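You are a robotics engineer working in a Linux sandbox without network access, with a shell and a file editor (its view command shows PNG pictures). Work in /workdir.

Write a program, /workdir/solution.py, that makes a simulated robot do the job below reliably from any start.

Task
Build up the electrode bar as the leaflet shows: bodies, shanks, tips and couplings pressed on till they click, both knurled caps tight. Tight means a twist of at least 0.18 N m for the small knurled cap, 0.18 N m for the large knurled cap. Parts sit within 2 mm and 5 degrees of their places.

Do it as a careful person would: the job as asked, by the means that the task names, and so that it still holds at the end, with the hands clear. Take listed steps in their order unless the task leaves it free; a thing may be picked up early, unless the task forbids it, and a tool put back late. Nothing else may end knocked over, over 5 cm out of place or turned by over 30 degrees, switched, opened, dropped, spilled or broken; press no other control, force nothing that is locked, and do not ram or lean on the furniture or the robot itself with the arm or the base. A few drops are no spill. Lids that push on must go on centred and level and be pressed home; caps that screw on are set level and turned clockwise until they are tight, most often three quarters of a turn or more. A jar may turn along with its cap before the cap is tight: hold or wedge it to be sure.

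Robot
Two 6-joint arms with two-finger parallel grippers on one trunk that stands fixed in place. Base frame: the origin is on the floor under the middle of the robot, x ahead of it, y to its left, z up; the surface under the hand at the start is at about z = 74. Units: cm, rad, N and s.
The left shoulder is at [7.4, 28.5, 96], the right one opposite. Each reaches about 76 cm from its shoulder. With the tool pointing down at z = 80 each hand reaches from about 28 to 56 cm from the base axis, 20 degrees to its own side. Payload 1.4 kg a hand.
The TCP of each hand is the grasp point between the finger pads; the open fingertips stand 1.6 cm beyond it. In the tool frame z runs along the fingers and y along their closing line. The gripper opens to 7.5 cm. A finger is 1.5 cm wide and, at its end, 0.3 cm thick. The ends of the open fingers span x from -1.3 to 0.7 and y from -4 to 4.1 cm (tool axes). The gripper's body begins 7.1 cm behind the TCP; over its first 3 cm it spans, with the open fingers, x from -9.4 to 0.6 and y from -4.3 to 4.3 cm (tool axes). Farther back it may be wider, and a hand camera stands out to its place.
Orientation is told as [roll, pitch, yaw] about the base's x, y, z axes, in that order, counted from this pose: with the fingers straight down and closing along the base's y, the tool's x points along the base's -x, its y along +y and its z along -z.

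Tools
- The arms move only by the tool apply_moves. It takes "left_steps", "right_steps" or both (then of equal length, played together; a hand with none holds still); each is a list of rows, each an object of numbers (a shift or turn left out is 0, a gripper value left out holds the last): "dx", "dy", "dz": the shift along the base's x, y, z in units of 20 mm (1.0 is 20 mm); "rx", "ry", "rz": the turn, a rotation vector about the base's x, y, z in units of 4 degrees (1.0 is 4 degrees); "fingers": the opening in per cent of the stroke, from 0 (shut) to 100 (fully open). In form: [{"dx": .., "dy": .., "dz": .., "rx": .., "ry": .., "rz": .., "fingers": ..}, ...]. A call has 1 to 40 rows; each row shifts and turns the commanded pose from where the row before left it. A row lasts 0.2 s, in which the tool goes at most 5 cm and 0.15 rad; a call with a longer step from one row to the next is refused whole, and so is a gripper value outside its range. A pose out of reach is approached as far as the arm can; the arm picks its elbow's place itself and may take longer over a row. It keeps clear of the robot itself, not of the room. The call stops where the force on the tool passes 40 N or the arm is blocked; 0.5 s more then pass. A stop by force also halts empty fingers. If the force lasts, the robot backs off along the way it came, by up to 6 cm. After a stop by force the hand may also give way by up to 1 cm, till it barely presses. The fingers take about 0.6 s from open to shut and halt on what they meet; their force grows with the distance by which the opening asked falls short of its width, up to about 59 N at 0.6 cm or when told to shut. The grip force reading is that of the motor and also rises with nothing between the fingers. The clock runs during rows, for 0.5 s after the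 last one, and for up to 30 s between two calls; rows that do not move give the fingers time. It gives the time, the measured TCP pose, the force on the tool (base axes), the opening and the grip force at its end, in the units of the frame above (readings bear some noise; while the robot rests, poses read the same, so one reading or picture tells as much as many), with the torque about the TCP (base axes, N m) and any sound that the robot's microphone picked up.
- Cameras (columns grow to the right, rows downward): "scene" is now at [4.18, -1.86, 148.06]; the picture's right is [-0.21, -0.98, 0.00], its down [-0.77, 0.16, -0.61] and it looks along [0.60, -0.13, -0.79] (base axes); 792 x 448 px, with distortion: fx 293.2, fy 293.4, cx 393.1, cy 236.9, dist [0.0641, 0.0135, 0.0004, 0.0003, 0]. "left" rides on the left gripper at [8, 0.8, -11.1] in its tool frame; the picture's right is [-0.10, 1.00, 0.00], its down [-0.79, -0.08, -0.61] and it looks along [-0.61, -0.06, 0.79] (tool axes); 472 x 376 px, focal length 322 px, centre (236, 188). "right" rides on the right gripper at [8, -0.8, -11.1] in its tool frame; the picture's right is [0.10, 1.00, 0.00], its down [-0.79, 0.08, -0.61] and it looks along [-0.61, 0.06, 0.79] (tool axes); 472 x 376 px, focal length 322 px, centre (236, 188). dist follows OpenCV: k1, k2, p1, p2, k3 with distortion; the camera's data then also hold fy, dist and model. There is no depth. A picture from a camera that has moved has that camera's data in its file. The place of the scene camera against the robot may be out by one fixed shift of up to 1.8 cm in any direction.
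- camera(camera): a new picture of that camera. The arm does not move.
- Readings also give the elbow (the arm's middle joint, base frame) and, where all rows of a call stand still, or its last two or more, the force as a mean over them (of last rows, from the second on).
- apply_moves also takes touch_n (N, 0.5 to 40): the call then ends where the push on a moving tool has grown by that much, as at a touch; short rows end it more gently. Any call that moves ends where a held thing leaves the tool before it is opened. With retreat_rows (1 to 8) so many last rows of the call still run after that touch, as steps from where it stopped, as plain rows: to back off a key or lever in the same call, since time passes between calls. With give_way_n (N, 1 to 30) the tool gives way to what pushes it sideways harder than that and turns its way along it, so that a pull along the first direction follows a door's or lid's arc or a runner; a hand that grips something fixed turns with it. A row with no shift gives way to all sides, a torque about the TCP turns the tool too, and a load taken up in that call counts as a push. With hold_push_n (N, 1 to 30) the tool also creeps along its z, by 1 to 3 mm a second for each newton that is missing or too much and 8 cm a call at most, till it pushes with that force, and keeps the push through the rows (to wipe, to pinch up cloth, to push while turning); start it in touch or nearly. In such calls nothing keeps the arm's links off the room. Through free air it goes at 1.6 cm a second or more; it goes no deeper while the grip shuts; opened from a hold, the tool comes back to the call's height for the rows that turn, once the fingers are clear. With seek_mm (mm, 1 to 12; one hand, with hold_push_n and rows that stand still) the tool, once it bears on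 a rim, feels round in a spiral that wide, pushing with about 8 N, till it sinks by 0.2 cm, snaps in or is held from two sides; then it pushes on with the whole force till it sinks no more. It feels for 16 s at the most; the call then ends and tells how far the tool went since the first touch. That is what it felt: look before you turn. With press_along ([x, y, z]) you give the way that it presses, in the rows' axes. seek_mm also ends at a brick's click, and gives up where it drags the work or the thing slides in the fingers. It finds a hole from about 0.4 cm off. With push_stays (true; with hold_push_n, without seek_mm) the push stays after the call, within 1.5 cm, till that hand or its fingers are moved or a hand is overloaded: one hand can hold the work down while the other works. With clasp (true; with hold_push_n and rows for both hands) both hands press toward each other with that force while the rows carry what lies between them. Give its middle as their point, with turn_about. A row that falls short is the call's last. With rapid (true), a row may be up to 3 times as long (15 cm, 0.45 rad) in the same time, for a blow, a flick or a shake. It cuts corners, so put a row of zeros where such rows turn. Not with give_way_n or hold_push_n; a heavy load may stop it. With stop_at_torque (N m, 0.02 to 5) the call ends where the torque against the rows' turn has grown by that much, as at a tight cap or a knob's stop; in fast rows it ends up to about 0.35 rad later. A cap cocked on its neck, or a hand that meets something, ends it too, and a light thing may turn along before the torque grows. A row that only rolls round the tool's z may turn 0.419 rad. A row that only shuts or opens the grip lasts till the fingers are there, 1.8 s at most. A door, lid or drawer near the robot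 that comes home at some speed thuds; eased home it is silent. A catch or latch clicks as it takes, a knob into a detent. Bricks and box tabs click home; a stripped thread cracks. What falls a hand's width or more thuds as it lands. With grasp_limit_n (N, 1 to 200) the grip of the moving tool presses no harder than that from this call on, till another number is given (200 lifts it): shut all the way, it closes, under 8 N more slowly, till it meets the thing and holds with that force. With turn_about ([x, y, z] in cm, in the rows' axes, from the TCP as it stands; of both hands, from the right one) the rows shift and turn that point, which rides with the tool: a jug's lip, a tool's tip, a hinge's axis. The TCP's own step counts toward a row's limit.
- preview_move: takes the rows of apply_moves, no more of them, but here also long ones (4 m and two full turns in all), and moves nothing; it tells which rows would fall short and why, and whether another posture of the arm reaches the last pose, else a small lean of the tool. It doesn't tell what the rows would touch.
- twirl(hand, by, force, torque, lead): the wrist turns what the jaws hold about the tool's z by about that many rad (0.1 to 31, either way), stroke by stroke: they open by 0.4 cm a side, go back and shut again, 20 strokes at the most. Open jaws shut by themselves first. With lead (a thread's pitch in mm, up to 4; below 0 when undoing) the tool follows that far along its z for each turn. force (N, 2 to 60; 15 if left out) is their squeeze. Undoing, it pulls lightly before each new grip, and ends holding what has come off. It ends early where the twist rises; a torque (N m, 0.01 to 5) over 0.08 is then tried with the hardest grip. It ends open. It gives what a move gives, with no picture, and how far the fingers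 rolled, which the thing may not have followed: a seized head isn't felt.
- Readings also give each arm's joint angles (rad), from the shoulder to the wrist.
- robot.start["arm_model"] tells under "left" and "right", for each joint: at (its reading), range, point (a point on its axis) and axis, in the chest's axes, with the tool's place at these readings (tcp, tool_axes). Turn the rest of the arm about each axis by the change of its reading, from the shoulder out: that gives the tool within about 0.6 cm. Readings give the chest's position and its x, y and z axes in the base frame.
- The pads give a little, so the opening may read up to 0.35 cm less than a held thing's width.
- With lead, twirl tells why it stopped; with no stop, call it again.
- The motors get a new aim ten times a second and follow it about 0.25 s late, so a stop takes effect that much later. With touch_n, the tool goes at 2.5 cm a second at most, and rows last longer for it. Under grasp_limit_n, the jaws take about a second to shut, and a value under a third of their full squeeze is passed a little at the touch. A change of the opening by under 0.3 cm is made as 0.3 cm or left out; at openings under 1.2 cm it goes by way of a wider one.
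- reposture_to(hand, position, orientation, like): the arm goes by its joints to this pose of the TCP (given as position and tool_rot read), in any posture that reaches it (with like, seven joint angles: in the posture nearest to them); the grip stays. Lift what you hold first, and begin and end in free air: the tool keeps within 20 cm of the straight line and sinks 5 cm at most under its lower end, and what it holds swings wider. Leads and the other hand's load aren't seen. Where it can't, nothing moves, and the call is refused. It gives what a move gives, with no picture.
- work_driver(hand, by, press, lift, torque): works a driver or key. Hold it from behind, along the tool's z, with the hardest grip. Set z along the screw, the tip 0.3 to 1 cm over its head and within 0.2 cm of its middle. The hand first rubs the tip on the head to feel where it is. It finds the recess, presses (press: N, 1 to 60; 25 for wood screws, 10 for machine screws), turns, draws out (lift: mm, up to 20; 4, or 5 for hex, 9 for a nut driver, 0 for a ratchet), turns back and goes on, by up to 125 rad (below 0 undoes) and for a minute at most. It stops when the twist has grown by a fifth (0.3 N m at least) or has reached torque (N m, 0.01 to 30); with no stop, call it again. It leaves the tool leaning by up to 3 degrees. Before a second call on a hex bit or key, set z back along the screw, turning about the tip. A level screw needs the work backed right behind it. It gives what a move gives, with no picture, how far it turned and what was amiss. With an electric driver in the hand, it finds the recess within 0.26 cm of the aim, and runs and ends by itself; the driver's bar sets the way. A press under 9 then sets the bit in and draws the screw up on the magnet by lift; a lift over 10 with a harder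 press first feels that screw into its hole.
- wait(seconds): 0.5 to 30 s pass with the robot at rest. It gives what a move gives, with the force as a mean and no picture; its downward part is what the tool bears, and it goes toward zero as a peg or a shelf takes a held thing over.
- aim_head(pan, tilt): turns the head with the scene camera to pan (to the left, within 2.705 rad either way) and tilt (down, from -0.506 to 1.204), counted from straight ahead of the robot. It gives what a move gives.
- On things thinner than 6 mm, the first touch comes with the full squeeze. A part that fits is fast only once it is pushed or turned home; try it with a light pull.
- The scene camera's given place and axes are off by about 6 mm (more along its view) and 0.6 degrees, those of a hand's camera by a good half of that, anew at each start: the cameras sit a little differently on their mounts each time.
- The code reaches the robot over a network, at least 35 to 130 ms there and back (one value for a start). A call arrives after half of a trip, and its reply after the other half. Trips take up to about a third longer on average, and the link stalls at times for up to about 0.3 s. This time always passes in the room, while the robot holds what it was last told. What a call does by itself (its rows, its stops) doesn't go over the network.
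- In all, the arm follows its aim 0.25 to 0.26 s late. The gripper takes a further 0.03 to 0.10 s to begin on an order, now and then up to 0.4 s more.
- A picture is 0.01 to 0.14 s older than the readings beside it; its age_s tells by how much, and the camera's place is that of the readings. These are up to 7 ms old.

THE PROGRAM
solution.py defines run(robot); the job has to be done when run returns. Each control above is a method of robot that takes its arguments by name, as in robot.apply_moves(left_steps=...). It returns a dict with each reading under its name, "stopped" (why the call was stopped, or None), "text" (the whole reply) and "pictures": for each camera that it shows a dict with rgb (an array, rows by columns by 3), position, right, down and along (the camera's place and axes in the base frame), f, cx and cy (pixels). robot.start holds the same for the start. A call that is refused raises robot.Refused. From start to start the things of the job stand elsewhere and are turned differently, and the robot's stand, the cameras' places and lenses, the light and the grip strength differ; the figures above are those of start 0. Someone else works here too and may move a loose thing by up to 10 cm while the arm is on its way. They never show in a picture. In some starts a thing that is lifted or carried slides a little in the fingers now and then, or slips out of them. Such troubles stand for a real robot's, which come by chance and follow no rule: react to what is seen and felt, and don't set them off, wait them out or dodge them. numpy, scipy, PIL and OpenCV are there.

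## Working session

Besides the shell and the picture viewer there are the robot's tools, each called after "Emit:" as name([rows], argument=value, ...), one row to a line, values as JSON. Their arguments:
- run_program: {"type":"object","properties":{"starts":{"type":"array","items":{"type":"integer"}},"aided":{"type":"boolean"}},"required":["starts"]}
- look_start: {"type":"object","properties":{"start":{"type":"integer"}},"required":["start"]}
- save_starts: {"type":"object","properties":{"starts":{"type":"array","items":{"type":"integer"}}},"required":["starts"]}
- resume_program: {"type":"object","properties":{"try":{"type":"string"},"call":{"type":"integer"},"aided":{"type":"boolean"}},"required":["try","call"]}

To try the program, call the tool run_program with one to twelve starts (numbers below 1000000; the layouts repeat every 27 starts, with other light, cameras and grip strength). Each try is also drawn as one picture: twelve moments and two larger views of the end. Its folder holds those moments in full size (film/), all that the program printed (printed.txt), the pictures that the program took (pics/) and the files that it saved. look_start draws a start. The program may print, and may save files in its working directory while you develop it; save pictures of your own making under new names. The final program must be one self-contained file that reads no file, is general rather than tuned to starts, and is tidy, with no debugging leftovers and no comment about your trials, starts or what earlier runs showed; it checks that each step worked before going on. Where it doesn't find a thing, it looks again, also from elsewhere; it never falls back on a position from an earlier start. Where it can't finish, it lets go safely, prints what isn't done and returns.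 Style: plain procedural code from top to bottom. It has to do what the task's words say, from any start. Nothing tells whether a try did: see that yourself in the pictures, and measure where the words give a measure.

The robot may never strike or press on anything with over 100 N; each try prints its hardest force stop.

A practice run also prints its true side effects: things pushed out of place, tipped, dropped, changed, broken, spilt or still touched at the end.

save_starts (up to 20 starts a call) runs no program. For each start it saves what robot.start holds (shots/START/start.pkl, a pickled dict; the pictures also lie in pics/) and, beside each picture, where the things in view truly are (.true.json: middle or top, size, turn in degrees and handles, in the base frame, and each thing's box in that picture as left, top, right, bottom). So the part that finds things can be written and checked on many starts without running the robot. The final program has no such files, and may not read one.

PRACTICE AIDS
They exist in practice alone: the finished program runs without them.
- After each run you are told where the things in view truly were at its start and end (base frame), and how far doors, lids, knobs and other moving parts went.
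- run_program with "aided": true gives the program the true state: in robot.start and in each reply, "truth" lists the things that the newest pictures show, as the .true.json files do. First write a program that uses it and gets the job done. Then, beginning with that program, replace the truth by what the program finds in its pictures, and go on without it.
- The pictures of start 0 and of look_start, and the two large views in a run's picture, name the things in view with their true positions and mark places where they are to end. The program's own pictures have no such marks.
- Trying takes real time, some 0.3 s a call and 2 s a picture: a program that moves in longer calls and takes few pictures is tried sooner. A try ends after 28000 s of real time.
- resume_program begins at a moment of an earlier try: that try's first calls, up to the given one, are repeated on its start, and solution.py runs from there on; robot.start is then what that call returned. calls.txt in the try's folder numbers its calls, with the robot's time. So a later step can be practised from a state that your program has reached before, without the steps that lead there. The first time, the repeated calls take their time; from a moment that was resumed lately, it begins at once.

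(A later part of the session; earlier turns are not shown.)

View /workdir/tmp/m.png

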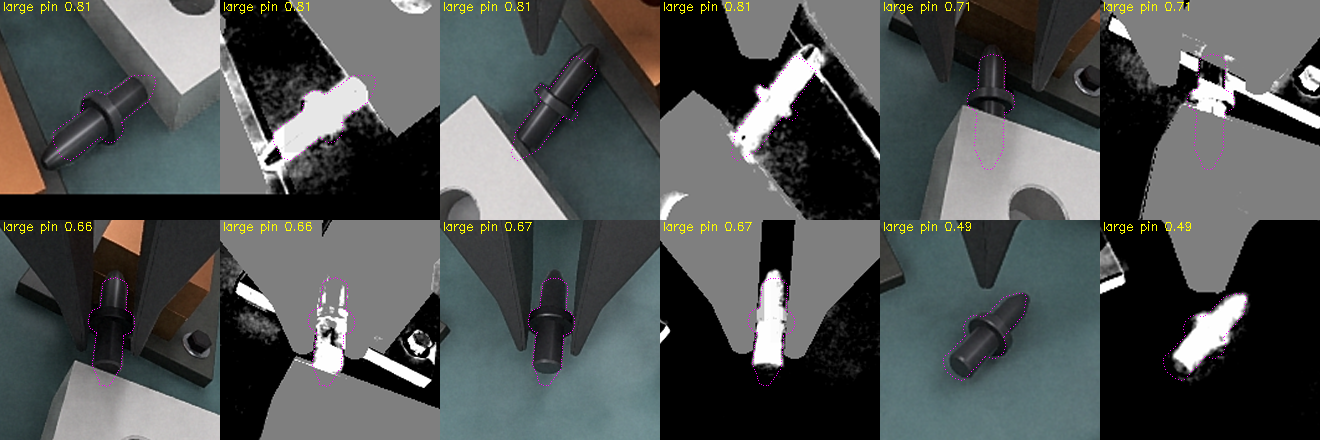

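```bash
cd /workdir; ls; wc -l src/*; cat src/p3_things.py
```

```text
__pycache__
barfit.py
build.sh
calls.py
dev.py
dev_m.py
dev_survey.py
dev_x1.py
dig.py
ed.py
harness.py
kfit.py
kin.py
lib.py
mont.py
moved.py
pics
runs
shots
solution.py
src
src_048
src_049
src_050
start0
tmp
tr.py
vis.py
   265 src/p1_base.py
   420 src/p2_cam.py
   473 src/p3_things.py
   232 src/p4_room.py
   282 src/p5_plan.py
   195 src/p6_look.py
   531 src/p7_act.py
  2398 total


# ---------------------------------------------------------------------------------------------- things

def turned_shape(colour, *pieces, dips=(0.0,)):
    """A turned part. Each piece is a convex run of (height, radius) from the end that goes in first. Lying, its top may dip."""
    angles = np.arange(20) * np.pi / 10
    ring = np.stack([np.cos(angles), np.sin(angles), 0 * angles], -1) * 1.008
    radius = max(r for piece in pieces for _, r in piece)
    length = max(z for piece in pieces for z, _ in piece)
    yaws = np.radians(np.arange(0, 360, 15))
    lying = [(about(2, yaw) @ about(1, np.pi / 2 + dip), radius - dip / 3) for dip in dips for yaw in yaws]
    return dict(colour=colour, radius=radius, length=length, middle=np.array([0, 0, length / 2]), extent=length,
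                pieces=[np.vstack([ring * r + z * UP for z, r in piece]) for piece in pieces],
                drums=np.array([(piece[0][0], piece[-1][0], max(r for _, r in piece)) for piece in pieces]),
                rests=[(np.eye(3), length / 2)] + lying)


def block_shape(colour, size, tilt, yaws):
    half = np.array(size) / 2
    corners = box_corners(-half, half)
    height = -(corners @ about(1, tilt).T)[:, 2].min()
    return dict(colour=colour, half=half, middle=np.zeros(3), extent=max(size), pieces=[corners],
                rests=[(about(2, yaw) @ about(1, tilt), height) for yaw in np.radians(yaws)])


def drum(low, high, radius):
    return [(low, radius - 0.05), (low + 0.05, radius), (high - 0.05, radius), (high, radius - 0.05)]


def body(r):
    return turned_shape('copper', drum(0, 1.6, 0.78), drum(1.6, 3.58, r), drum(3.58, 4.36, r - 0.35))


def pin(r):
    collar, point = [(1.6, r + 0.35), (1.84, r + 0.35)], [(1.84, r), (3.5, r), (4.17, 0.35 * r)]
    return turned_shape('ceramic', drum(0, 1.6, r), collar, point, dips=(-0.2, 0.2))


def cap(r):
    return turned_shape('copper', [(0, r), (2.55, r), (2.8, r - 0.2)])


def shank(length):
    return turned_shape('copper', drum(0, 1.6, 0.78), drum(1.6, length - 1.05, 1.07), drum(length - 1.05, length, 0.7))


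def coupling(colour):
    sleeve = [(1.35, 0.9), (1.43, 0.98), (3.4, 0.98), (3.55, 0.83)]
    barb = [(3.98, 0.5), (4.03, 0.55), (4.64, 0.55), (4.74, 0.45)]
    return turned_shape(colour, drum(0, 1.35, 0.5), sleeve, drum(3.55, 3.98, 0.51), barb)


TIP = turned_shape('copper', [(0, 0.97), (1.6, 0.97), (1.85, 0.9), (2.14, 0.57), (2.28, 0.2)])
SHAPES = {'leaflet': block_shape('white', (0.3, 42.4, 30), 0.52, np.arange(-30, 31, 3)),
          'white holder': block_shape('white', (11.2, 12, 2.6), 0, np.arange(0, 180, 6)),
          'black holder': block_shape('dark', (10.4, 17, 2.8), 0, np.arange(0, 180, 6)),
          'small body': body(1.28), 'large body': body(1.67),
          'small bush': turned_shape('yellow', drum(0, 2.8, 0.68)), 'large bush': turned_shape('yellow', drum(0, 2.8, 0.88)),
          'small pin': pin(0.295), 'large pin': pin(0.49), 'small cap': cap(1.27), 'large cap': cap(1.67),
          'long tube': turned_shape('beige', drum(0, 7.8, 0.35)), 'short tube': turned_shape('beige', drum(0, 5.8, 0.35)),
          'long shank': shank(7.56), 'short shank': shank(5.56), 'first tip': TIP, 'second tip': TIP,
          'blue coupling': coupling('blue'), 'red coupling': coupling('red')}
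HOLDERS = ('white holder', 'black holder')
FURNITURE = ('leaflet', *HOLDERS)
TUBE_HOLES = {'long tube': (-2.8, -6.0), 'short tube': (-2.8, 0.0)}
TUBE_FOOT, HOLDER_TOP = 0.6, 2.8

# The leaflet's order. For each part: its hole, the height of its foot on the bar, how far above
# that it meets what it goes into or over, and how it is fastened.
STEPS = {'small body': ('SMALL', 2.6, (1.6,), 'press'), 'large body': ('LARGE', 2.6, (1.6,), 'press'),
         'small bush': ('SMALL', 5.2, (1.8,), None), 'large bush': ('LARGE', 5.2, (1.8,), None),
         'small pin': ('SMALL', 6.4, (1.6,), None), 'large pin': ('LARGE', 6.4, (1.6,), None),
         'small cap': ('SMALL', 6.7, (3.9, 1.6), 'screw'), 'large cap': ('LARGE', 6.7, (3.9, 1.6), 'screw'),
         'long tube': ('LONG', 1.3, (2.9, 1.3), None), 'short tube': ('SHORT', 1.3, (2.9, 1.3), None),
         'long shank': ('LONG', 2.6, (6.5, 1.6), 'press'), 'short shank': ('SHORT', 2.6, (4.5, 1.6), 'press'),
         'first tip': ('LONG', 9.2, (0.98,), 'press'), 'second tip': ('SHORT', 7.2, (0.98,), 'press'),
         'blue coupling': ('IN', 2.85, (1.35,), 'press'), 'red coupling': ('OUT', 2.85, (1.35,), 'press')}

THINGS = {}     # for each thing: its shape, its pose and its state (lost, loose, held, set, stuck or mounted)


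def holder_of(thing):
    return next((hand for hand, arm in ARM.items() if arm['held'] == thing['name']), None)


def middle_of(thing):
    return thing['pos'] + thing['rot'] @ thing['middle']


def placed(thing, middle, rot, sunk=0.0):
    """A copy of the thing at another pose. So much of its lower end is sunk out of sight."""
    return dict(thing, pos=middle - rot @ thing['middle'], rot=rot, sunk=sunk)


def end_for_end(thing):
    return placed(thing, middle_of(thing), thing['rot'] @ about(0, np.pi))


def pieces_of(thing):
    floor = [-np.inf, -np.inf, thing['sunk'] or -np.inf]
    return [thing['pos'] + np.maximum(piece, floor) @ thing['rot'].T for piece in thing['pieces']]


def stands(thing):
    """Whether the thing is one that stands on the bench rather than lies."""
    return not thing['name'].endswith(('body', 'tube', 'shank', 'coupling'))


def weight_of(thing):
    low, high, radius = thing['drums'].T
    return np.pi * radius ** 2 @ (high - low) * (0.065 if thing['colour'] == 'copper' else 0.02)


def seat_of(name, bar=None):
    """A copy of the part at its place on the bar."""
    hole, height, entries, _ = STEPS[name]
    pos, rot = compose(bar or WORLD['bar'], np.array([0, HOLES[hole][0], height]), np.eye(3))
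    sunk = entries[0] if name.endswith(('bush', 'pin')) else max(BAR_TOP - height, 0.0)
    return dict(THINGS[name], pos=pos, rot=rot, sunk=sunk, entries=entries)


def bar_pieces():
    pos, rot = WORLD['bar']
    return [pos + box_corners((*-half, 0), (*half, top)) @ rot.T for half, top in ((BAR_HALF, BAR_TOP), (PLATE_HALF, PLATE_TOP))]


def evidence(view, colour):
    """For each pixel, from -1 to 1: has it this colour? Colours are judged against the bench's."""
    if 'colours' not in view:
        log = np.log(view['image'] + 10)
        tones = np.stack([log[..., 0] - log[..., 1], log[..., 2] - log[..., 1], log[..., 1]], -1)
        grey = np.median(tones[arm_mask(view) > 0], axis=0)
        bench = (tones[..., 0] < grey[0] - 0.14) & (np.abs(tones[..., 1] - grey[1]) < 0.16) & (tones[..., 2] > 4.1)
        u, v, light = np.moveaxis(tones - (np.median(tones[bench], axis=0) if bench.sum() > 2000 else [-0.24, 0, 4.85]), -1, 0)
        size, hue = np.hypot(u, v), np.degrees(np.arctan2(v, u))

        def tint(low, high, least):
            return np.minimum(np.minimum(hue - low, high - hue) / 5, (size - least) / 0.12)

        neutral = (0.2 - np.hypot(np.maximum(u - 0.25, 0), v)) / 0.08
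        olive = np.minimum(tint(-66, -30, 0.18), (0.7 - size) / 0.1)
        brass = np.minimum(tint(-75, -25, 0.33), 0.4)
        white = np.minimum(neutral, np.minimum((u - 0.12) / 0.06, (light + 0.2) / 0.25))
        pale = np.where(np.minimum(neutral, u - 0.12) > 0, light, -1.0).astype(np.float32)
        narrow = pale - cv2.morphologyEx(pale, cv2.MORPH_OPEN, np.ones((29, 29), np.uint8))
        dark = np.minimum(neutral, np.minimum((2.5 * u - light - 0.65) / 0.2, (-0.12 - light) / 0.12))
        thin = cv2.morphologyEx(light.astype(np.float32), cv2.MORPH_BLACKHAT, disc(8))
        thin = np.minimum(neutral + 0.5, (thin - np.maximum(0.4 * cv2.dilate(thin, np.ones((5, 5))), 0.2)) / 0.15)
        holders = [pieces_of(THINGS[name]) * (THINGS[name]['state'] != 'lost') for name in HOLDERS]
        on_white, on_dark = (grown(paint(np.zeros(u.shape, np.uint8), view, pieces), 3)
                             for pieces in (holders[0], holders[1] + bar_pieces()))
        dim = np.where(on_white, -0.4 - light, 0.3 - light) / 0.12
        slate = np.min([neutral, (u - 0.11) / 0.06, dim], axis=0).astype(np.float32)
        wide = cv2.dilate(cv2.erode(np.where(on_dark, -1, slate), np.ones((25, 25))), np.ones((49, 49)))
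        view['colours'] = dict(
            ceramic=np.where(on_dark, thin, np.minimum(np.maximum(thin, dark), dim)),
            slate=np.where(on_dark, thin, np.minimum(slate, -wide)),
            beige=np.minimum(np.minimum(neutral, (u - 0.12) / 0.06), np.minimum((narrow - 0.2) / 0.15, (light + 0.6) / 0.25)),
            copper=np.max([tint(-54, -14, 0.36), olive, np.minimum(white, np.minimum((light - 0.4) / 0.1, 0.4))], axis=0),
            yellow=tint(-90, -54, 0.36), red=np.maximum(tint(-18, 12, 0.6), brass), blue=np.maximum(tint(70, 140, 0.22), brass),
            dark=dark, white=white,
            bench=np.min([0.14 - u, 0.14 - np.abs(v), light + 1.0], axis=0) / 0.05)
    return np.clip(view['colours'][colour], -1, 1).astype(np.float32)


def colour_of(thing):
    """A lying pin is told from its own deep shadow by its hue alone."""
    return 'slate' if thing['colour'] == 'ceramic' and abs(thing['rot'][2, 2]) < 0.5 else thing['colour']


def block_boxes():
    """The bar and the holders: each one's pose, and its lowest and highest corner."""
    holders = [(box['pos'], box['rot'], -box['half'], box['half']) for box in map(THINGS.get, HOLDERS) if box['state'] != 'lost']
    return [(*WORLD['bar'], np.r_[-BAR_HALF, 0], np.r_[BAR_HALF, BAR_TOP]), *holders]


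def behind_blocks(points, eye):
    """Which points the bar or a holder hides."""
    hidden = [hidden_by_box((points - pos) @ rot, (eye - pos) @ rot, low, high) for pos, rot, low, high in block_boxes()]
    return np.any(hidden, axis=0)


def ground_under(point):
    """The height of the bench, or of the block that stands there."""
    tops = [(high - low)[2] for pos, rot, low, high in block_boxes() if np.all(np.abs((point - pos) @ rot)[:2] < high[:2])]
    return TABLE + max(tops, default=0.0)


def clutter(view, thing):
    """The pixels where the thing can't be told from what else is known, and those where parts or blocks may hide it."""
    alike, parts, blocks = arm_mask(view), *np.zeros((2, *view['image'].shape[:2]), np.uint8)
    bar, plate = bar_pieces()
    paint(alike if thing['colour'] == 'copper' else blocks, view, [bar])
    if thing['colour'] == 'dark':
        alike |= paint(np.zeros_like(blocks), view, [plate]) & ~blocks
    colours = [thing['colour'], 'white'] if thing['colour'] in ('dark', 'beige') else [thing['colour']]
    for known in THINGS.values():
        if known['name'] != thing['name'] and known['state'] != 'lost':
            same = known['colour'] in colours or known['name'] == 'leaflet'
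            paint(alike if same else blocks if known['name'] in HOLDERS else parts, view, pieces_of(known))
    return grown(alike, 2), grown(parts, 1), grown(blocks, 1)


def outline(view, thing):
    """Points along the thing's outline in a picture, their pixels and their outward normals."""
    hulls = []
    for piece in pieces_of(thing):
        corners = piece[cv2.convexHull(project(view, piece).astype(np.float32), returnPoints=False).ravel()]
        pixels = project(view, corners)
        sides = np.roll(pixels, -1, 0) - pixels
        hulls.append((corners, pixels, unit(sides[:, ::-1] * [1, -1]), np.r_[0, np.cumsum(np.linalg.norm(sides, axis=1))]))
    spacing = max(2.0, sum(hull[3][-1] for hull in hulls) / 200)
    found = []
    for corners, _, normals, run in hulls:
        where = np.interp(np.arange(spacing / 2, run[-1], spacing), run, np.arange(len(run)))
        side = where.astype(int)
        points = corners[side] + (where % 1)[:, None] * (np.roll(corners, -1, 0) - corners)[side]
        pixels = project(view, points)
        beyond = pixels + 1.2 * normals[side]
        free = np.all([((beyond[:, None] - hull[1]) * hull[2]).sum(2).max(1) > 0 for hull in hulls], axis=0)
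        found.append((points[free], pixels[free], normals[side][free]))
    return [np.concatenate(column) for column in zip(*found)]


def refine(thing, view, prior, reaches=(0.6, 0.4, 0.25, 0.15, 0.15), mask=None):
    """Moves a copy of the thing till its outline fits. It gets the share of edges that agree, and that was in view."""
    thing, start = dict(thing, fit=0.0, seen=0.0), thing
    if not in_picture(view, middle_of(thing), thing['extent'] / 2):
        return thing
    image = 20 * evidence(view, colour_of(thing))[..., None]
    if mask is None:
        alike, parts, blocks = clutter(view, thing)
        low = thing['colour'] not in ('ceramic', 'beige') and middle_of(thing)[2] < TABLE + HOLDER_TOP
        mask = alike | parts | blocks if low else alike | parts
    grain = max(0.08, thing['extent'] / 60)
    for reach in reaches:
        middle = middle_of(thing)
        points, pixels, normals = outline(view, thing)
        seen = unmasked(mask, pixels) & ('half' in thing or ~behind_blocks(points, view['pos']))
        if seen.sum() < 8:
            return dict(start, fit=0.0, seen=0.0)
        scale = max(1.0, grain * view['f'] / np.linalg.norm(middle - view['pos']))
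        shifts, strengths = find_edges(image, pixels[seen], normals[seen], round(scale * reach / 0.08), -np.ones((seen.sum(), 1)))
        slopes = edge_slopes(view, points[seen], normals[seen], middle) / scale
        step, information, fit = robust_step(slopes, shifts / scale, strengths, reach / 0.08, prior, change_of(start, thing))
        thing = dict(changed(thing, step), fit=fit, seen=seen.mean(), information=information)
    return thing


def sharpen(thing, view, prior, start, mask):
    """Fits a thing that is nearly right to the picture's plain edges, which are finer than those of its colour."""
    for reach in (4, 3, 2, 2):
        points, pixels, normals = outline(view, thing)
        seen = unmasked(mask, pixels) & ~behind_blocks(points, view['pos'])
        if seen.sum() < 8:
            return dict(thing, fit=0.0, seen=0.0)
        shifts, strengths = find_edges(view['image'], pixels[seen], normals[seen], reach, np.zeros((seen.sum(), 3)))
        slopes = edge_slopes(view, points[seen], normals[seen], middle_of(thing))
        step, _, fit = robust_step(slopes, shifts, strengths, reach, prior, change_of(start, thing))
        thing = dict(changed(thing, step), fit=fit, seen=seen.mean())
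    return thing


def change_of(thing, moved):
    return difference((middle_of(thing), thing['rot']), (middle_of(moved), moved['rot']))


def changed(thing, step):
    return placed(thing, middle_of(thing) + step[:3], turn(step[3:]) @ thing['rot'], thing['sunk'])


def in_picture(view, point, radius=0.0):
    depth = (point - view['pos']) @ view['rot'][:, 2]
    return depth > 5 and (np.abs(project(view, point) - view['centre']) < view['centre'] + radius * view['f'] / depth).all()


def resting_prior(thing, height, aside=2.0):
    """How freely a thing at rest may differ from its guessed pose, given how well its height and its place are known."""
    tilt = 0.005 if thing['rot'][2, 2] > 0.8 and not thing['sunk'] else height / 4
    return spread(aside, aside, height, tilt, tilt, 0.15 * aside)


def weighed(view, thing):
    """The evidence for the thing, without what else is known."""
    alike, parts, blocks = clutter(view, thing)
    image = evidence(view, colour_of(thing))
    return np.where(parts | blocks, np.maximum(image, 0), image) * (alike == 0)


def in_reach(points, distance):
    x, y = points[..., 0], points[..., 1]
    return (x > 22) & (np.abs(y - WORLD['bar'][0][1]) < 53) & (np.hypot(x - 6, np.abs(y) - 30) < distance)


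def seeds(view, image, thing, fallen):
    """The places on the bench where patches of the picture could be the thing. If it has fallen, it may be on a block."""
    patches = cv2.morphologyEx((image > 0.45).astype(np.uint8), cv2.MORPH_CLOSE, np.ones((3, 3), np.uint8))
    _, labels, stats, _ = cv2.connectedComponentsWithStats(patches)
    depth = cv2.blur(patches.astype(np.float32), (2 * int(thing['extent']) + 3,) * 2)
    grounds = [TABLE] + [TABLE + (high - low)[2] for *_, low, high in block_boxes() if fallen]
    for label, ground in product(np.flatnonzero(stats[:, 4] > 12)[1:], grounds):
        rows, columns = np.nonzero(labels == label)
        weights = depth[rows, columns] ** 4
        place = at_height(view, np.array([columns @ weights, rows @ weights]) / weights.sum(), ground + thing['rests'][-1][1])
        area = stats[label, 4] * (np.linalg.norm(place - view['pos']) / view['f']) ** 2
        possible = in_reach(place, 90 if 'half' in thing else 74) and ground in (TABLE, ground_under(place))
        if possible and 0.03 < area / thing['extent'] ** 2 < 8:
            yield place, ground


def best_rests(thing, seed, ground, views, images):
    """The thing in those unlike resting poses near a seed in which it covers most evidence. That area is their merit."""
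    cell = max(0.2, thing['extent'] / 30)
    shift, half = 14, int(0.65 * thing['extent'] / cell) + 6
    grid = np.stack(np.meshgrid(*[np.arange(-half - shift, half + shift + 1) * cell] * 2, [0.0]), -1)[:, :, 0] + seed
    maps = []
    for view, image in zip(views, images):
        if in_picture(view, seed):
            pixels = project(view, grid)
            maps.append((view, sample(image, pixels) * unmasked(np.zeros(image.shape), pixels)))
    maps = sorted(maps, key=lambda pair: -np.abs(pair[1][half:-half, half:-half]).sum())[:3]
    options = [dict(thing, merit=0.0, fit=None)]
    for rot, height in thing['rests'] if maps else ():
        usual = (rot[2, 2] > 0.8) == stands(thing) and 'tube' not in thing['name']
        if not (usual or thing['upset'] or 'pin' in thing['name']):
            continue
        guess, score = placed(thing, np.r_[seed[:2], ground + height], rot), 0
        for view, flat in maps:
            stencil, down = np.zeros((8 * half + 4,) * 2, np.uint8), view['pos'][2] - seed[2]
            for piece in pieces_of(guess):
                cast = view['pos'] + (piece - view['pos']) * down / np.maximum(view['pos'][2] - piece[:, 2:], 1) - seed
                corners = np.rint(32 * (cast[:, :2] / cell + half) + 12).astype(np.int32)
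                cv2.fillConvexPoly(stencil, cv2.convexHull(corners), 255, shift=3)
            stencil = cv2.resize(stencil, None, fx=0.25, fy=0.25, interpolation=cv2.INTER_AREA).astype(np.float32) / 255
            cover = cv2.matchTemplate(flat, stencil, cv2.TM_CCORR)
            cover = 0.9 * cv2.dilate(cover, np.ones((3, 3))) + 0.1 * cover
            score = score + cover * cell ** 2 * down / np.linalg.norm(view['pos'] - seed) / len(maps)
        score *= 1 if usual else 0.7
        row, column = np.unravel_index(np.argmax(score), score.shape)
        pos = guess['pos'] + cell * np.array([column - shift, row - shift, 0])
        options.append(dict(guess, merit=score[row, column], fit=None, pos=pos))
    best = []
    for option in sorted(options, key=lambda option: -option['merit']):
        alike = [np.linalg.norm(middle_of(option) - middle_of(other)) < 1.5
                 and abs(option['rot'][:, 2] @ other['rot'][:, 2]) > 0.8 for other in best]
        if not best or option['merit'] > 0.7 * best[0]['merit'] and not any(alike):
            best.append(option)
    return best[:4]


def facing(thing, view):
    """From 1 where the camera looks straight at a part's top, to -1 where it looks at its foot."""
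    return unit(view['pos'] - middle_of(thing)) @ thing['rot'][:, 2]


def wrong_end(thing, view):
    """Whether a picture shows a fallen cap's mouth, which is deep red inside, where its top should be, or the reverse."""
    if not (thing['upset'] and 'cap' in thing['name'] and abs(facing(thing, view)) > 0.65):
        return False
    top = facing(thing, view) > 0
    ring = carried(thing['pos'], thing['rot'], 0.55 * thing['pieces'][0][:20] + top * thing['length'] * UP)
    red, green, _ = np.log(sample(view['image'], project(view, ring)[None])[0] + 10).T
    return np.median(red - green) > 0.68 if top else np.median(red - green) < 0.55


def fuse(thing, views, height):
    """Fits a thing at rest in each picture, and weighs the results."""
    matrix, vector, fits = resting_prior(thing, height), np.zeros(6), [(0.0, 1e-3)]
    for view in views:
        found = refine(thing, view, resting_prior(thing, min(height, 0.15)))
        fits.append((found['fit'] * (1 - 0.5 * wrong_end(found, view)), found['seen']))
        if found['fit'] > 0.45 and found['seen'] > 0.3:
            ray = np.r_[middle_of(found) - view['pos'], 0, 0, 0]
            noise = np.diag([(0.006 * np.linalg.norm(ray)) ** 2] * 3 + [0.01 ** 2] * 3) + np.outer(ray, ray) * 0.06 ** 2
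            weight = np.linalg.inv(np.linalg.inv(found['information'] + spread(9, 9, 9, 2, 2, 2)) + noise)
            matrix, vector = matrix + weight, vector + weight @ change_of(thing, found)
    fit, seen = np.transpose(fits)
    return dict(changed(thing, np.linalg.solve(matrix, vector)), fit=fit @ seen ** 2 / (seen @ seen), seen=seen.max())


def near_blocks(points):
    """Whether any of these points is over or beside the bar's plate or a holder."""
    areas = [(*WORLD['bar'], PLATE_HALF)] + [(box['pos'], box['rot'], box['half'][:2]) for box in map(THINGS.get, HOLDERS)]
    return any((np.abs(((points - pos) @ rot)[..., :2]) < half + 0.8).all(-1).any() for pos, rot, half in areas)


def seesawed(thing):
    """The thing as it is and, if it is a lying pin, tipped the other way over its collar."""
    return [thing] + [placed(thing, middle_of(thing), axis_frame(thing['rot'][:, 2] * [1, 1, -1]))] * (colour_of(thing) == 'slate')


def settle(thing, views):
    """Refines a thing that was just found. It may stand or lie on a block, and lie either way round."""
    along = thing['pos'] + np.outer(np.linspace(0, 2, 5), thing['rot'] @ thing['middle'])
    guesses, height = [thing], 0.05
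    if 'drums' in thing and not thing['sunk'] and near_blocks(along):
        foot = np.vstack(pieces_of(thing))[:, 2].min() - TABLE
        guesses += [dict(thing, pos=thing['pos'] + (level - foot) * UP) for level in (0, PLATE_TOP) if abs(level - foot) > 0.2]
        height = 0.3

    def best_of(poses):
        return max((fuse(tipped, views, height) for guess in poses for tipped in seesawed(guess)), key=lambda guess: guess['fit'])

    found = dict(best_of(guesses), lead=1.0)
    has_ends = thing['colour'] in ('copper', 'ceramic', 'red', 'blue')
    if has_ends and abs(thing['rot'][2, 2]) < 0.5 or thing['upset'] and 'cap' in thing['name']:
        back = best_of([end_for_end(found)])
        found = dict(back if back['fit'] > found['fit'] else found, lead=abs(back['fit'] - found['fit']))
    return found


def plain(thing):
    """Whether a thing that was fitted is likely to be there. A shadow beside another thing may pass for half a pin."""
    outside = middle_of(thing)[2] > ground_under(middle_of(thing)) or thing['name'] in HOLDERS
    return outside and thing['fit'] > 0.5 and thing['seen'] > (0.65 if 'pin' in thing['name'] else 0.4)


def in_holder(tubes):
    """The tubes in their holes of the black holder, which may stand either way round."""
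    holder = THINGS['black holder']
    for tube, way in product(tubes, (1, -1) if holder['state'] != 'lost' else ()):
        foot = np.r_[holder['pos'][:2] + way * holder['rot'][:2, :2] @ TUBE_HOLES[tube['name']], TABLE + TUBE_FOOT]
        yield dict(tube, pos=foot, rot=np.eye(3), sunk=HOLDER_TOP - TUBE_FOOT, merit=50.0, fit=None)


def upright(pins, views):
    """The pins at the places where most pictures show a thin, dark upright."""
    votes = weights = 0
    for view in views:
        image = cv2.dilate(weighed(view, dict(pins[0], rot=np.eye(3))), np.ones((3, 3)))
        for level in np.arange(0.9, 4.2, 0.6):
            places = bench_grid(TABLE + level, 0.3)
            vote = laid_out(view, image, places) * (np.linalg.norm(places - view['pos'], axis=-1) < 50)
            votes, weights = votes + vote, weights + np.abs(vote)
    votes = cv2.blur(votes / (weights + 6), (2, 2)) * in_reach(places, 74)
    ring = cv2.circle(np.zeros((11, 11), np.uint8), (5, 5), 5, 1)
    votes -= 0.7 * cv2.dilate(votes, ring)
    for _ in range(6):
        best = np.unravel_index(np.argmax(votes), votes.shape)
        for thing, foot in product(pins, (0, PLATE_TOP) if near_blocks(places[best]) else (0,)):
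            yield dict(thing, pos=np.r_[places[best][:2], TABLE + foot], rot=np.eye(3), sunk=0.0, merit=5 * votes[best], fit=None)
        votes[np.linalg.norm(places - places[best], axis=-1) < 2] = -1


def search(names, views):
    """Looks for lost things in these pictures, the plainest first."""
    for colour in dict.fromkeys(THINGS[name]['colour'] for name in names):
        guesses = {}
        while lost := [THINGS[name] for name in names if THINGS[name]['state'] == 'lost' and THINGS[name]['colour'] == colour]:
            images = [weighed(view, dict(lost[0], rot=lost[0]['rests'][-1][0])) for view in views]
            fallen = any(thing['upset'] for thing in lost)
            for guess in in_holder(lost) if colour == 'beige' else upright(lost, views) if colour == 'ceramic' else ():
                guesses.setdefault((guess['name'], 0, *guess['pos']), guess)
            for place, ground in [seed for view, image in zip(views, images) for seed in seeds(view, image, lost[0], fallen)]:
                for thing in lost:
                    if all(np.linalg.norm(place - key[2:]) > 1.8 for key in guesses if key[0] == thing['name']):
                        for rank, guess in enumerate(best_rests(thing, place, ground, views, images)):
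                            guesses[(thing['name'], rank, *place)] = guess
            while guesses:
                key = max(guesses, key=lambda key: guesses[key]['merit'])
                found = guesses[key]
                if found['merit'] <= 0.2 or found['fit'] is not None:
                    break
                found = settle(found, views)
                misses = sum(np.linalg.norm(place - middle_of(found)) < 2.5 for place in found['misses'])
                merit = found['merit'] * found['fit'] ** 2 * 0.4 ** misses
                guesses[key] = dict(found, merit=merit * plain(found))
            if not guesses or found['merit'] <= 0.2:
                break
            THINGS[found['name']].update(found, state='loose', examined=False)
            guesses = {key: guess for key, guess in guesses.items() if key[0] != found['name']
                       and np.linalg.norm(middle_of(guess) - middle_of(found)) > (guess['extent'] + found['extent']) / 2 + 1}
```

```bash
cd /workdir; cat src/p6_look.py; python3 tr.py 052 23 2>/dev/null | head -80
```

```text
# ---------------------------------------------------------------------------------------------- looking round

def wake(robot):
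    WORLD.update(robot=robot, lens={}, clicks=0, popped=False, failed=[], sweeps=0)
    for name, shape in SHAPES.items():
        THINGS[name] = dict(shape, name=name, state='lost', pos=np.zeros(3), rot=np.eye(3), sunk=0.0, closing=np.zeros(3),
                            upset=False, examined=False, misses=[], misfits=0, presses=0, turned=0.0)
    for hand in SIDE:
        ARM[hand] = dict(offset=np.zeros(6), base=(np.zeros(3), np.eye(3)), mount=nominal_mount(hand), sightings=[],
                         calibrated=False, slack=np.zeros(6), trim=np.zeros(6), arrivals=20,
                         held=None, weight=0.0, bearing=np.zeros(3))
    note(robot.start)
    for hand, arm in ARM.items():
        arm['command'] = forward(hand, arm['q'])
        view = make_view(hand, robot.start['pictures'][hand])
        WORLD['lens'][hand] = dict(f=view['f'], centre=view['centre'], dist=None, size=view['image'].shape[:2])
        fit_mount(hand, [view])


def look(hand, points, distance, earlier=(), gap=0.0):
    """Takes a picture of these points with an empty hand."""
    park(OTHER[hand])
    for _ in range(4):
        station = viewpoint(hand, points, distance, earlier, gap)
        try:
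            travel(hand, *station, gap)
        except Trouble:
            WORLD['failed'].append(WORLD['aim'])
            continue
        stay(hand, 1)
        return photograph(hand)
    raise Trouble(f"the {hand} hand can't get to a place to look from")


def patch(middle, half):
    """Points on the bench round a place."""
    steps = np.linspace(-half, half, 5)
    return np.array([(middle[0] + x, middle[1] + y, TABLE + 1.5) for x in steps for y in steps])


def nearer_hand(point):
    return 'left' if point[1] > 0 else 'right'


def find_furniture(scene):
    """Finds the leaflet and the holders in a picture from the head."""
    place_view(scene)
    for name in FURNITURE:
        THINGS[name]['state'] = 'lost'
    for name in FURNITURE:
        search([name], [scene])
    map_bench()


def calibrate_hand(hand):
    """Looks at the bar from several sides to learn where the hand truly is. Gives the pictures."""
    arm, views = ARM[hand], []
    line = np.stack(np.meshgrid((-3, 3), np.linspace(-16, 16, 9), [BAR_TOP]), -1).reshape(-1, 3)
    for distance, gap in ((33, 7.5), (28, 1.4), (26, 3.5), (26, 1.4), (30, 1.4), (34, 1.4), (24, 2.5), (32, 2.5), (28, 2.5)):
        near = line[line[:, 1] * SIDE[hand] > (-20 if distance > 29 else -5)]
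        views.append(look(hand, carried(*WORLD['bar'], near), distance, views, gap))
        fit_mount(hand, views)
        place_view(views[-1])
        sight_bar(views[-1], arm_mask(views[-1], 6))
        calibrate()
        arm['calibrated'] = len(arm['sightings']) > 3
        if arm['calibrated']:
            return views
    raise Trouble(f"the {hand} hand can't be calibrated")


def shows(view, points):
    """Which of these points a picture shows well."""
    near = np.linalg.norm(points - view['pos'], axis=1) < 48
    return near & unmasked(framed(arm_mask(view, 10)), project(view, points)) & in_sight(points, view['pos'])


def sweep(hand, views):
    """Adds pictures till each free spot of the bench on this hand's side is in two of them."""
    x, y = np.meshgrid(np.arange(29, 77, 2.5), WORLD['bar'][0][1] + np.arange(-47.5, 46, 2.5))
    spots = np.stack([x, y, np.full(x.shape, TABLE + 1.2)], -1).reshape(-1, 3)
    spots = spots[(spots[:, 1] * SIDE[hand] > 0) & in_reach(spots, 72)]
    spots = spots[WORLD['heights'][(*heights_at(spots), 2)] < TABLE + 1]
    near = np.linalg.norm(spots[:, None] - spots, axis=2) < 13
    shown = [shows(view, spots) for view in views]
    need = 2.0 - sum(shown, np.zeros(len(spots)))
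    for _ in range(12):
        wanted = near @ np.maximum(need, 0) ** 2
        if wanted.max() < 7:
            return
        chosen = near[wanted.argmax()] & (need > 0)
        earlier = [view for view, seen in zip(views, shown) if seen[chosen].mean() > 0.5]
        views.append(look(hand, spots[chosen], (30, 25, 35)[WORLD['sweeps'] % 3], earlier))
        shown.append(shows(views[-1], spots))
        need -= np.maximum(shown[-1], 0.4 * chosen)


def review(view):
    """Loose things are lost where a picture shows the bare bench in their place, and nothing of their colour near it."""
    bare = (evidence(view, 'bench') > 0) & (arm_mask(view) == 0)
    for thing in THINGS.values():
        distance = np.linalg.norm(middle_of(thing) - view['pos'])
        if thing['state'] == 'loose' and thing['name'] != 'leaflet' and distance < 36 and in_picture(view, middle_of(thing), -2):
            area = paint(np.zeros(bare.shape, np.uint8), view, pieces_of(thing))
            left = (evidence(view, colour_of(thing)) > 0)[grown(area, int(view['f'] / distance)) > 0].sum()
            if bare[area > 0].mean() > 0.6 and left < 0.25 * area.sum():
                print('  review lost', thing['name'], off_truth(thing), snap(view, thing))  #D
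                thing['state'] = 'lost'


def look_round():
    """Turns the head till it sees the bar. Gives that picture."""
    for pan in (-0.1, -0.5, 0.3):
        note(WORLD['robot'].aim_head(pan=pan, tilt=0.98))
        scene = photograph('scene')
        if find_bar(scene):
            return scene
    raise Trouble('the bar is nowhere to be seen')


def survey():
    """Calibrates both hands and finds everything on the bench."""
    for hand in ('right', 'left'):
        must(play(hand, jointwise(hand, ARM[hand]['q'], readings_for(hand, *parking(hand)))))
    scene, views = look_round(), []
    find_furniture(scene)
    for hand in ARM:
        views += calibrate_hand(hand)
        for view in views:
            place_view(view)
        find_furniture(scene)
        sweep(hand, views)
    for name in FURNITURE:
        THINGS[name].update(settle(THINGS[name], views + [scene]))
    search(list(STEPS), views)
    found = [middle_of(thing)[:2] for thing in THINGS.values() if thing['state'] == 'loose' and thing['name'] != 'leaflet']
    WORLD['floor'] = ConvexHull(np.vstack(found + [bar_pieces()[1][:, :2]])).equations
    for thing, _ in product(map(THINGS.get, [*HOLDERS, *STEPS]), range(4)):
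        with suppress(Trouble):
            if thing['state'] == 'lost' and WORLD['sweeps'] < 2:
                find_again(thing)
            elif thing['state'] == 'loose' and thing['name'] in STEPS and thing['fit'] < 0.66 and not thing['examined']:
                examine(thing)
    map_bench()


def lost_things():
    return [name for name, thing in THINGS.items() if thing['state'] == 'lost' and name != 'leaflet']


def find_again(thing):
    """Looks for a lost thing where it was last, then round that place, then all over the bench."""
    last = middle_of(THINGS['black holder'] if 'tube' in thing['name'] and not thing['pos'].any() else thing)
    views = []
    map_bench()
    for half, distance in ((6, 22), (12, 32), (12, 28)) if last[0] > 20 else ():
        views.append(look(nearer_hand(last), patch(last, half), distance, views))
        review(views[-1])
        thing['upset'] |= len(views) == 3
        search(lost_things(), views)
        if thing['state'] != 'lost':
            return
    for hand in ARM:
        park(hand)
    find_furniture(photograph('scene'))
    WORLD['sweeps'] += 1
    for hand in (nearer_hand(last), OTHER[nearer_hand(last)]):
        sweep(hand, views)
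        thing['upset'] |= WORLD['sweeps'] > 1
        search(lost_things(), views)
        if thing['state'] != 'lost':
            return
    raise Trouble(f"the {thing['name']} is nowhere to be seen")


def examine(thing):
    """Takes close looks at a loose part, till it is plain how it lies. If it isn't there, it is lost."""
    views = []
    for _ in range(3):
        map_bench()
        points = np.vstack(pieces_of(thing))[::7]
        views.append(look(nearer_hand(points[0]), points + 0.3 * UP, 19, views))
        review(views[-1])
        found = settle(thing, views)
        print('  examine', fmt(middle_of(found)), 'fit %.2f seen %.2f lead %.2f' % (found['fit'], found['seen'], found['lead']), off_truth(found), snap(views[-1], found))  #D
        if plain(found):
            thing.update(found, state='loose', examined=True)
        sure = found['lead'] > 0.1 and (len(views) > 1 or thing['sunk'] or not near_blocks(points))
        if sure if plain(found) else found['fit'] <= 0.5 and found['seen'] > 0.4:
            break
    if not plain(found):
        thing.update(state='lost', misses=thing['misses'] + [middle_of(thing)])
    search(lost_things(), views)
052_start23   TROUBLE the large pin is now pecks 3 1 1 1 1
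     review lost large pin T[14.53 38.30 -0.03 t79/104] #363 
     large pin is nowhere to be seen 423 x4
```

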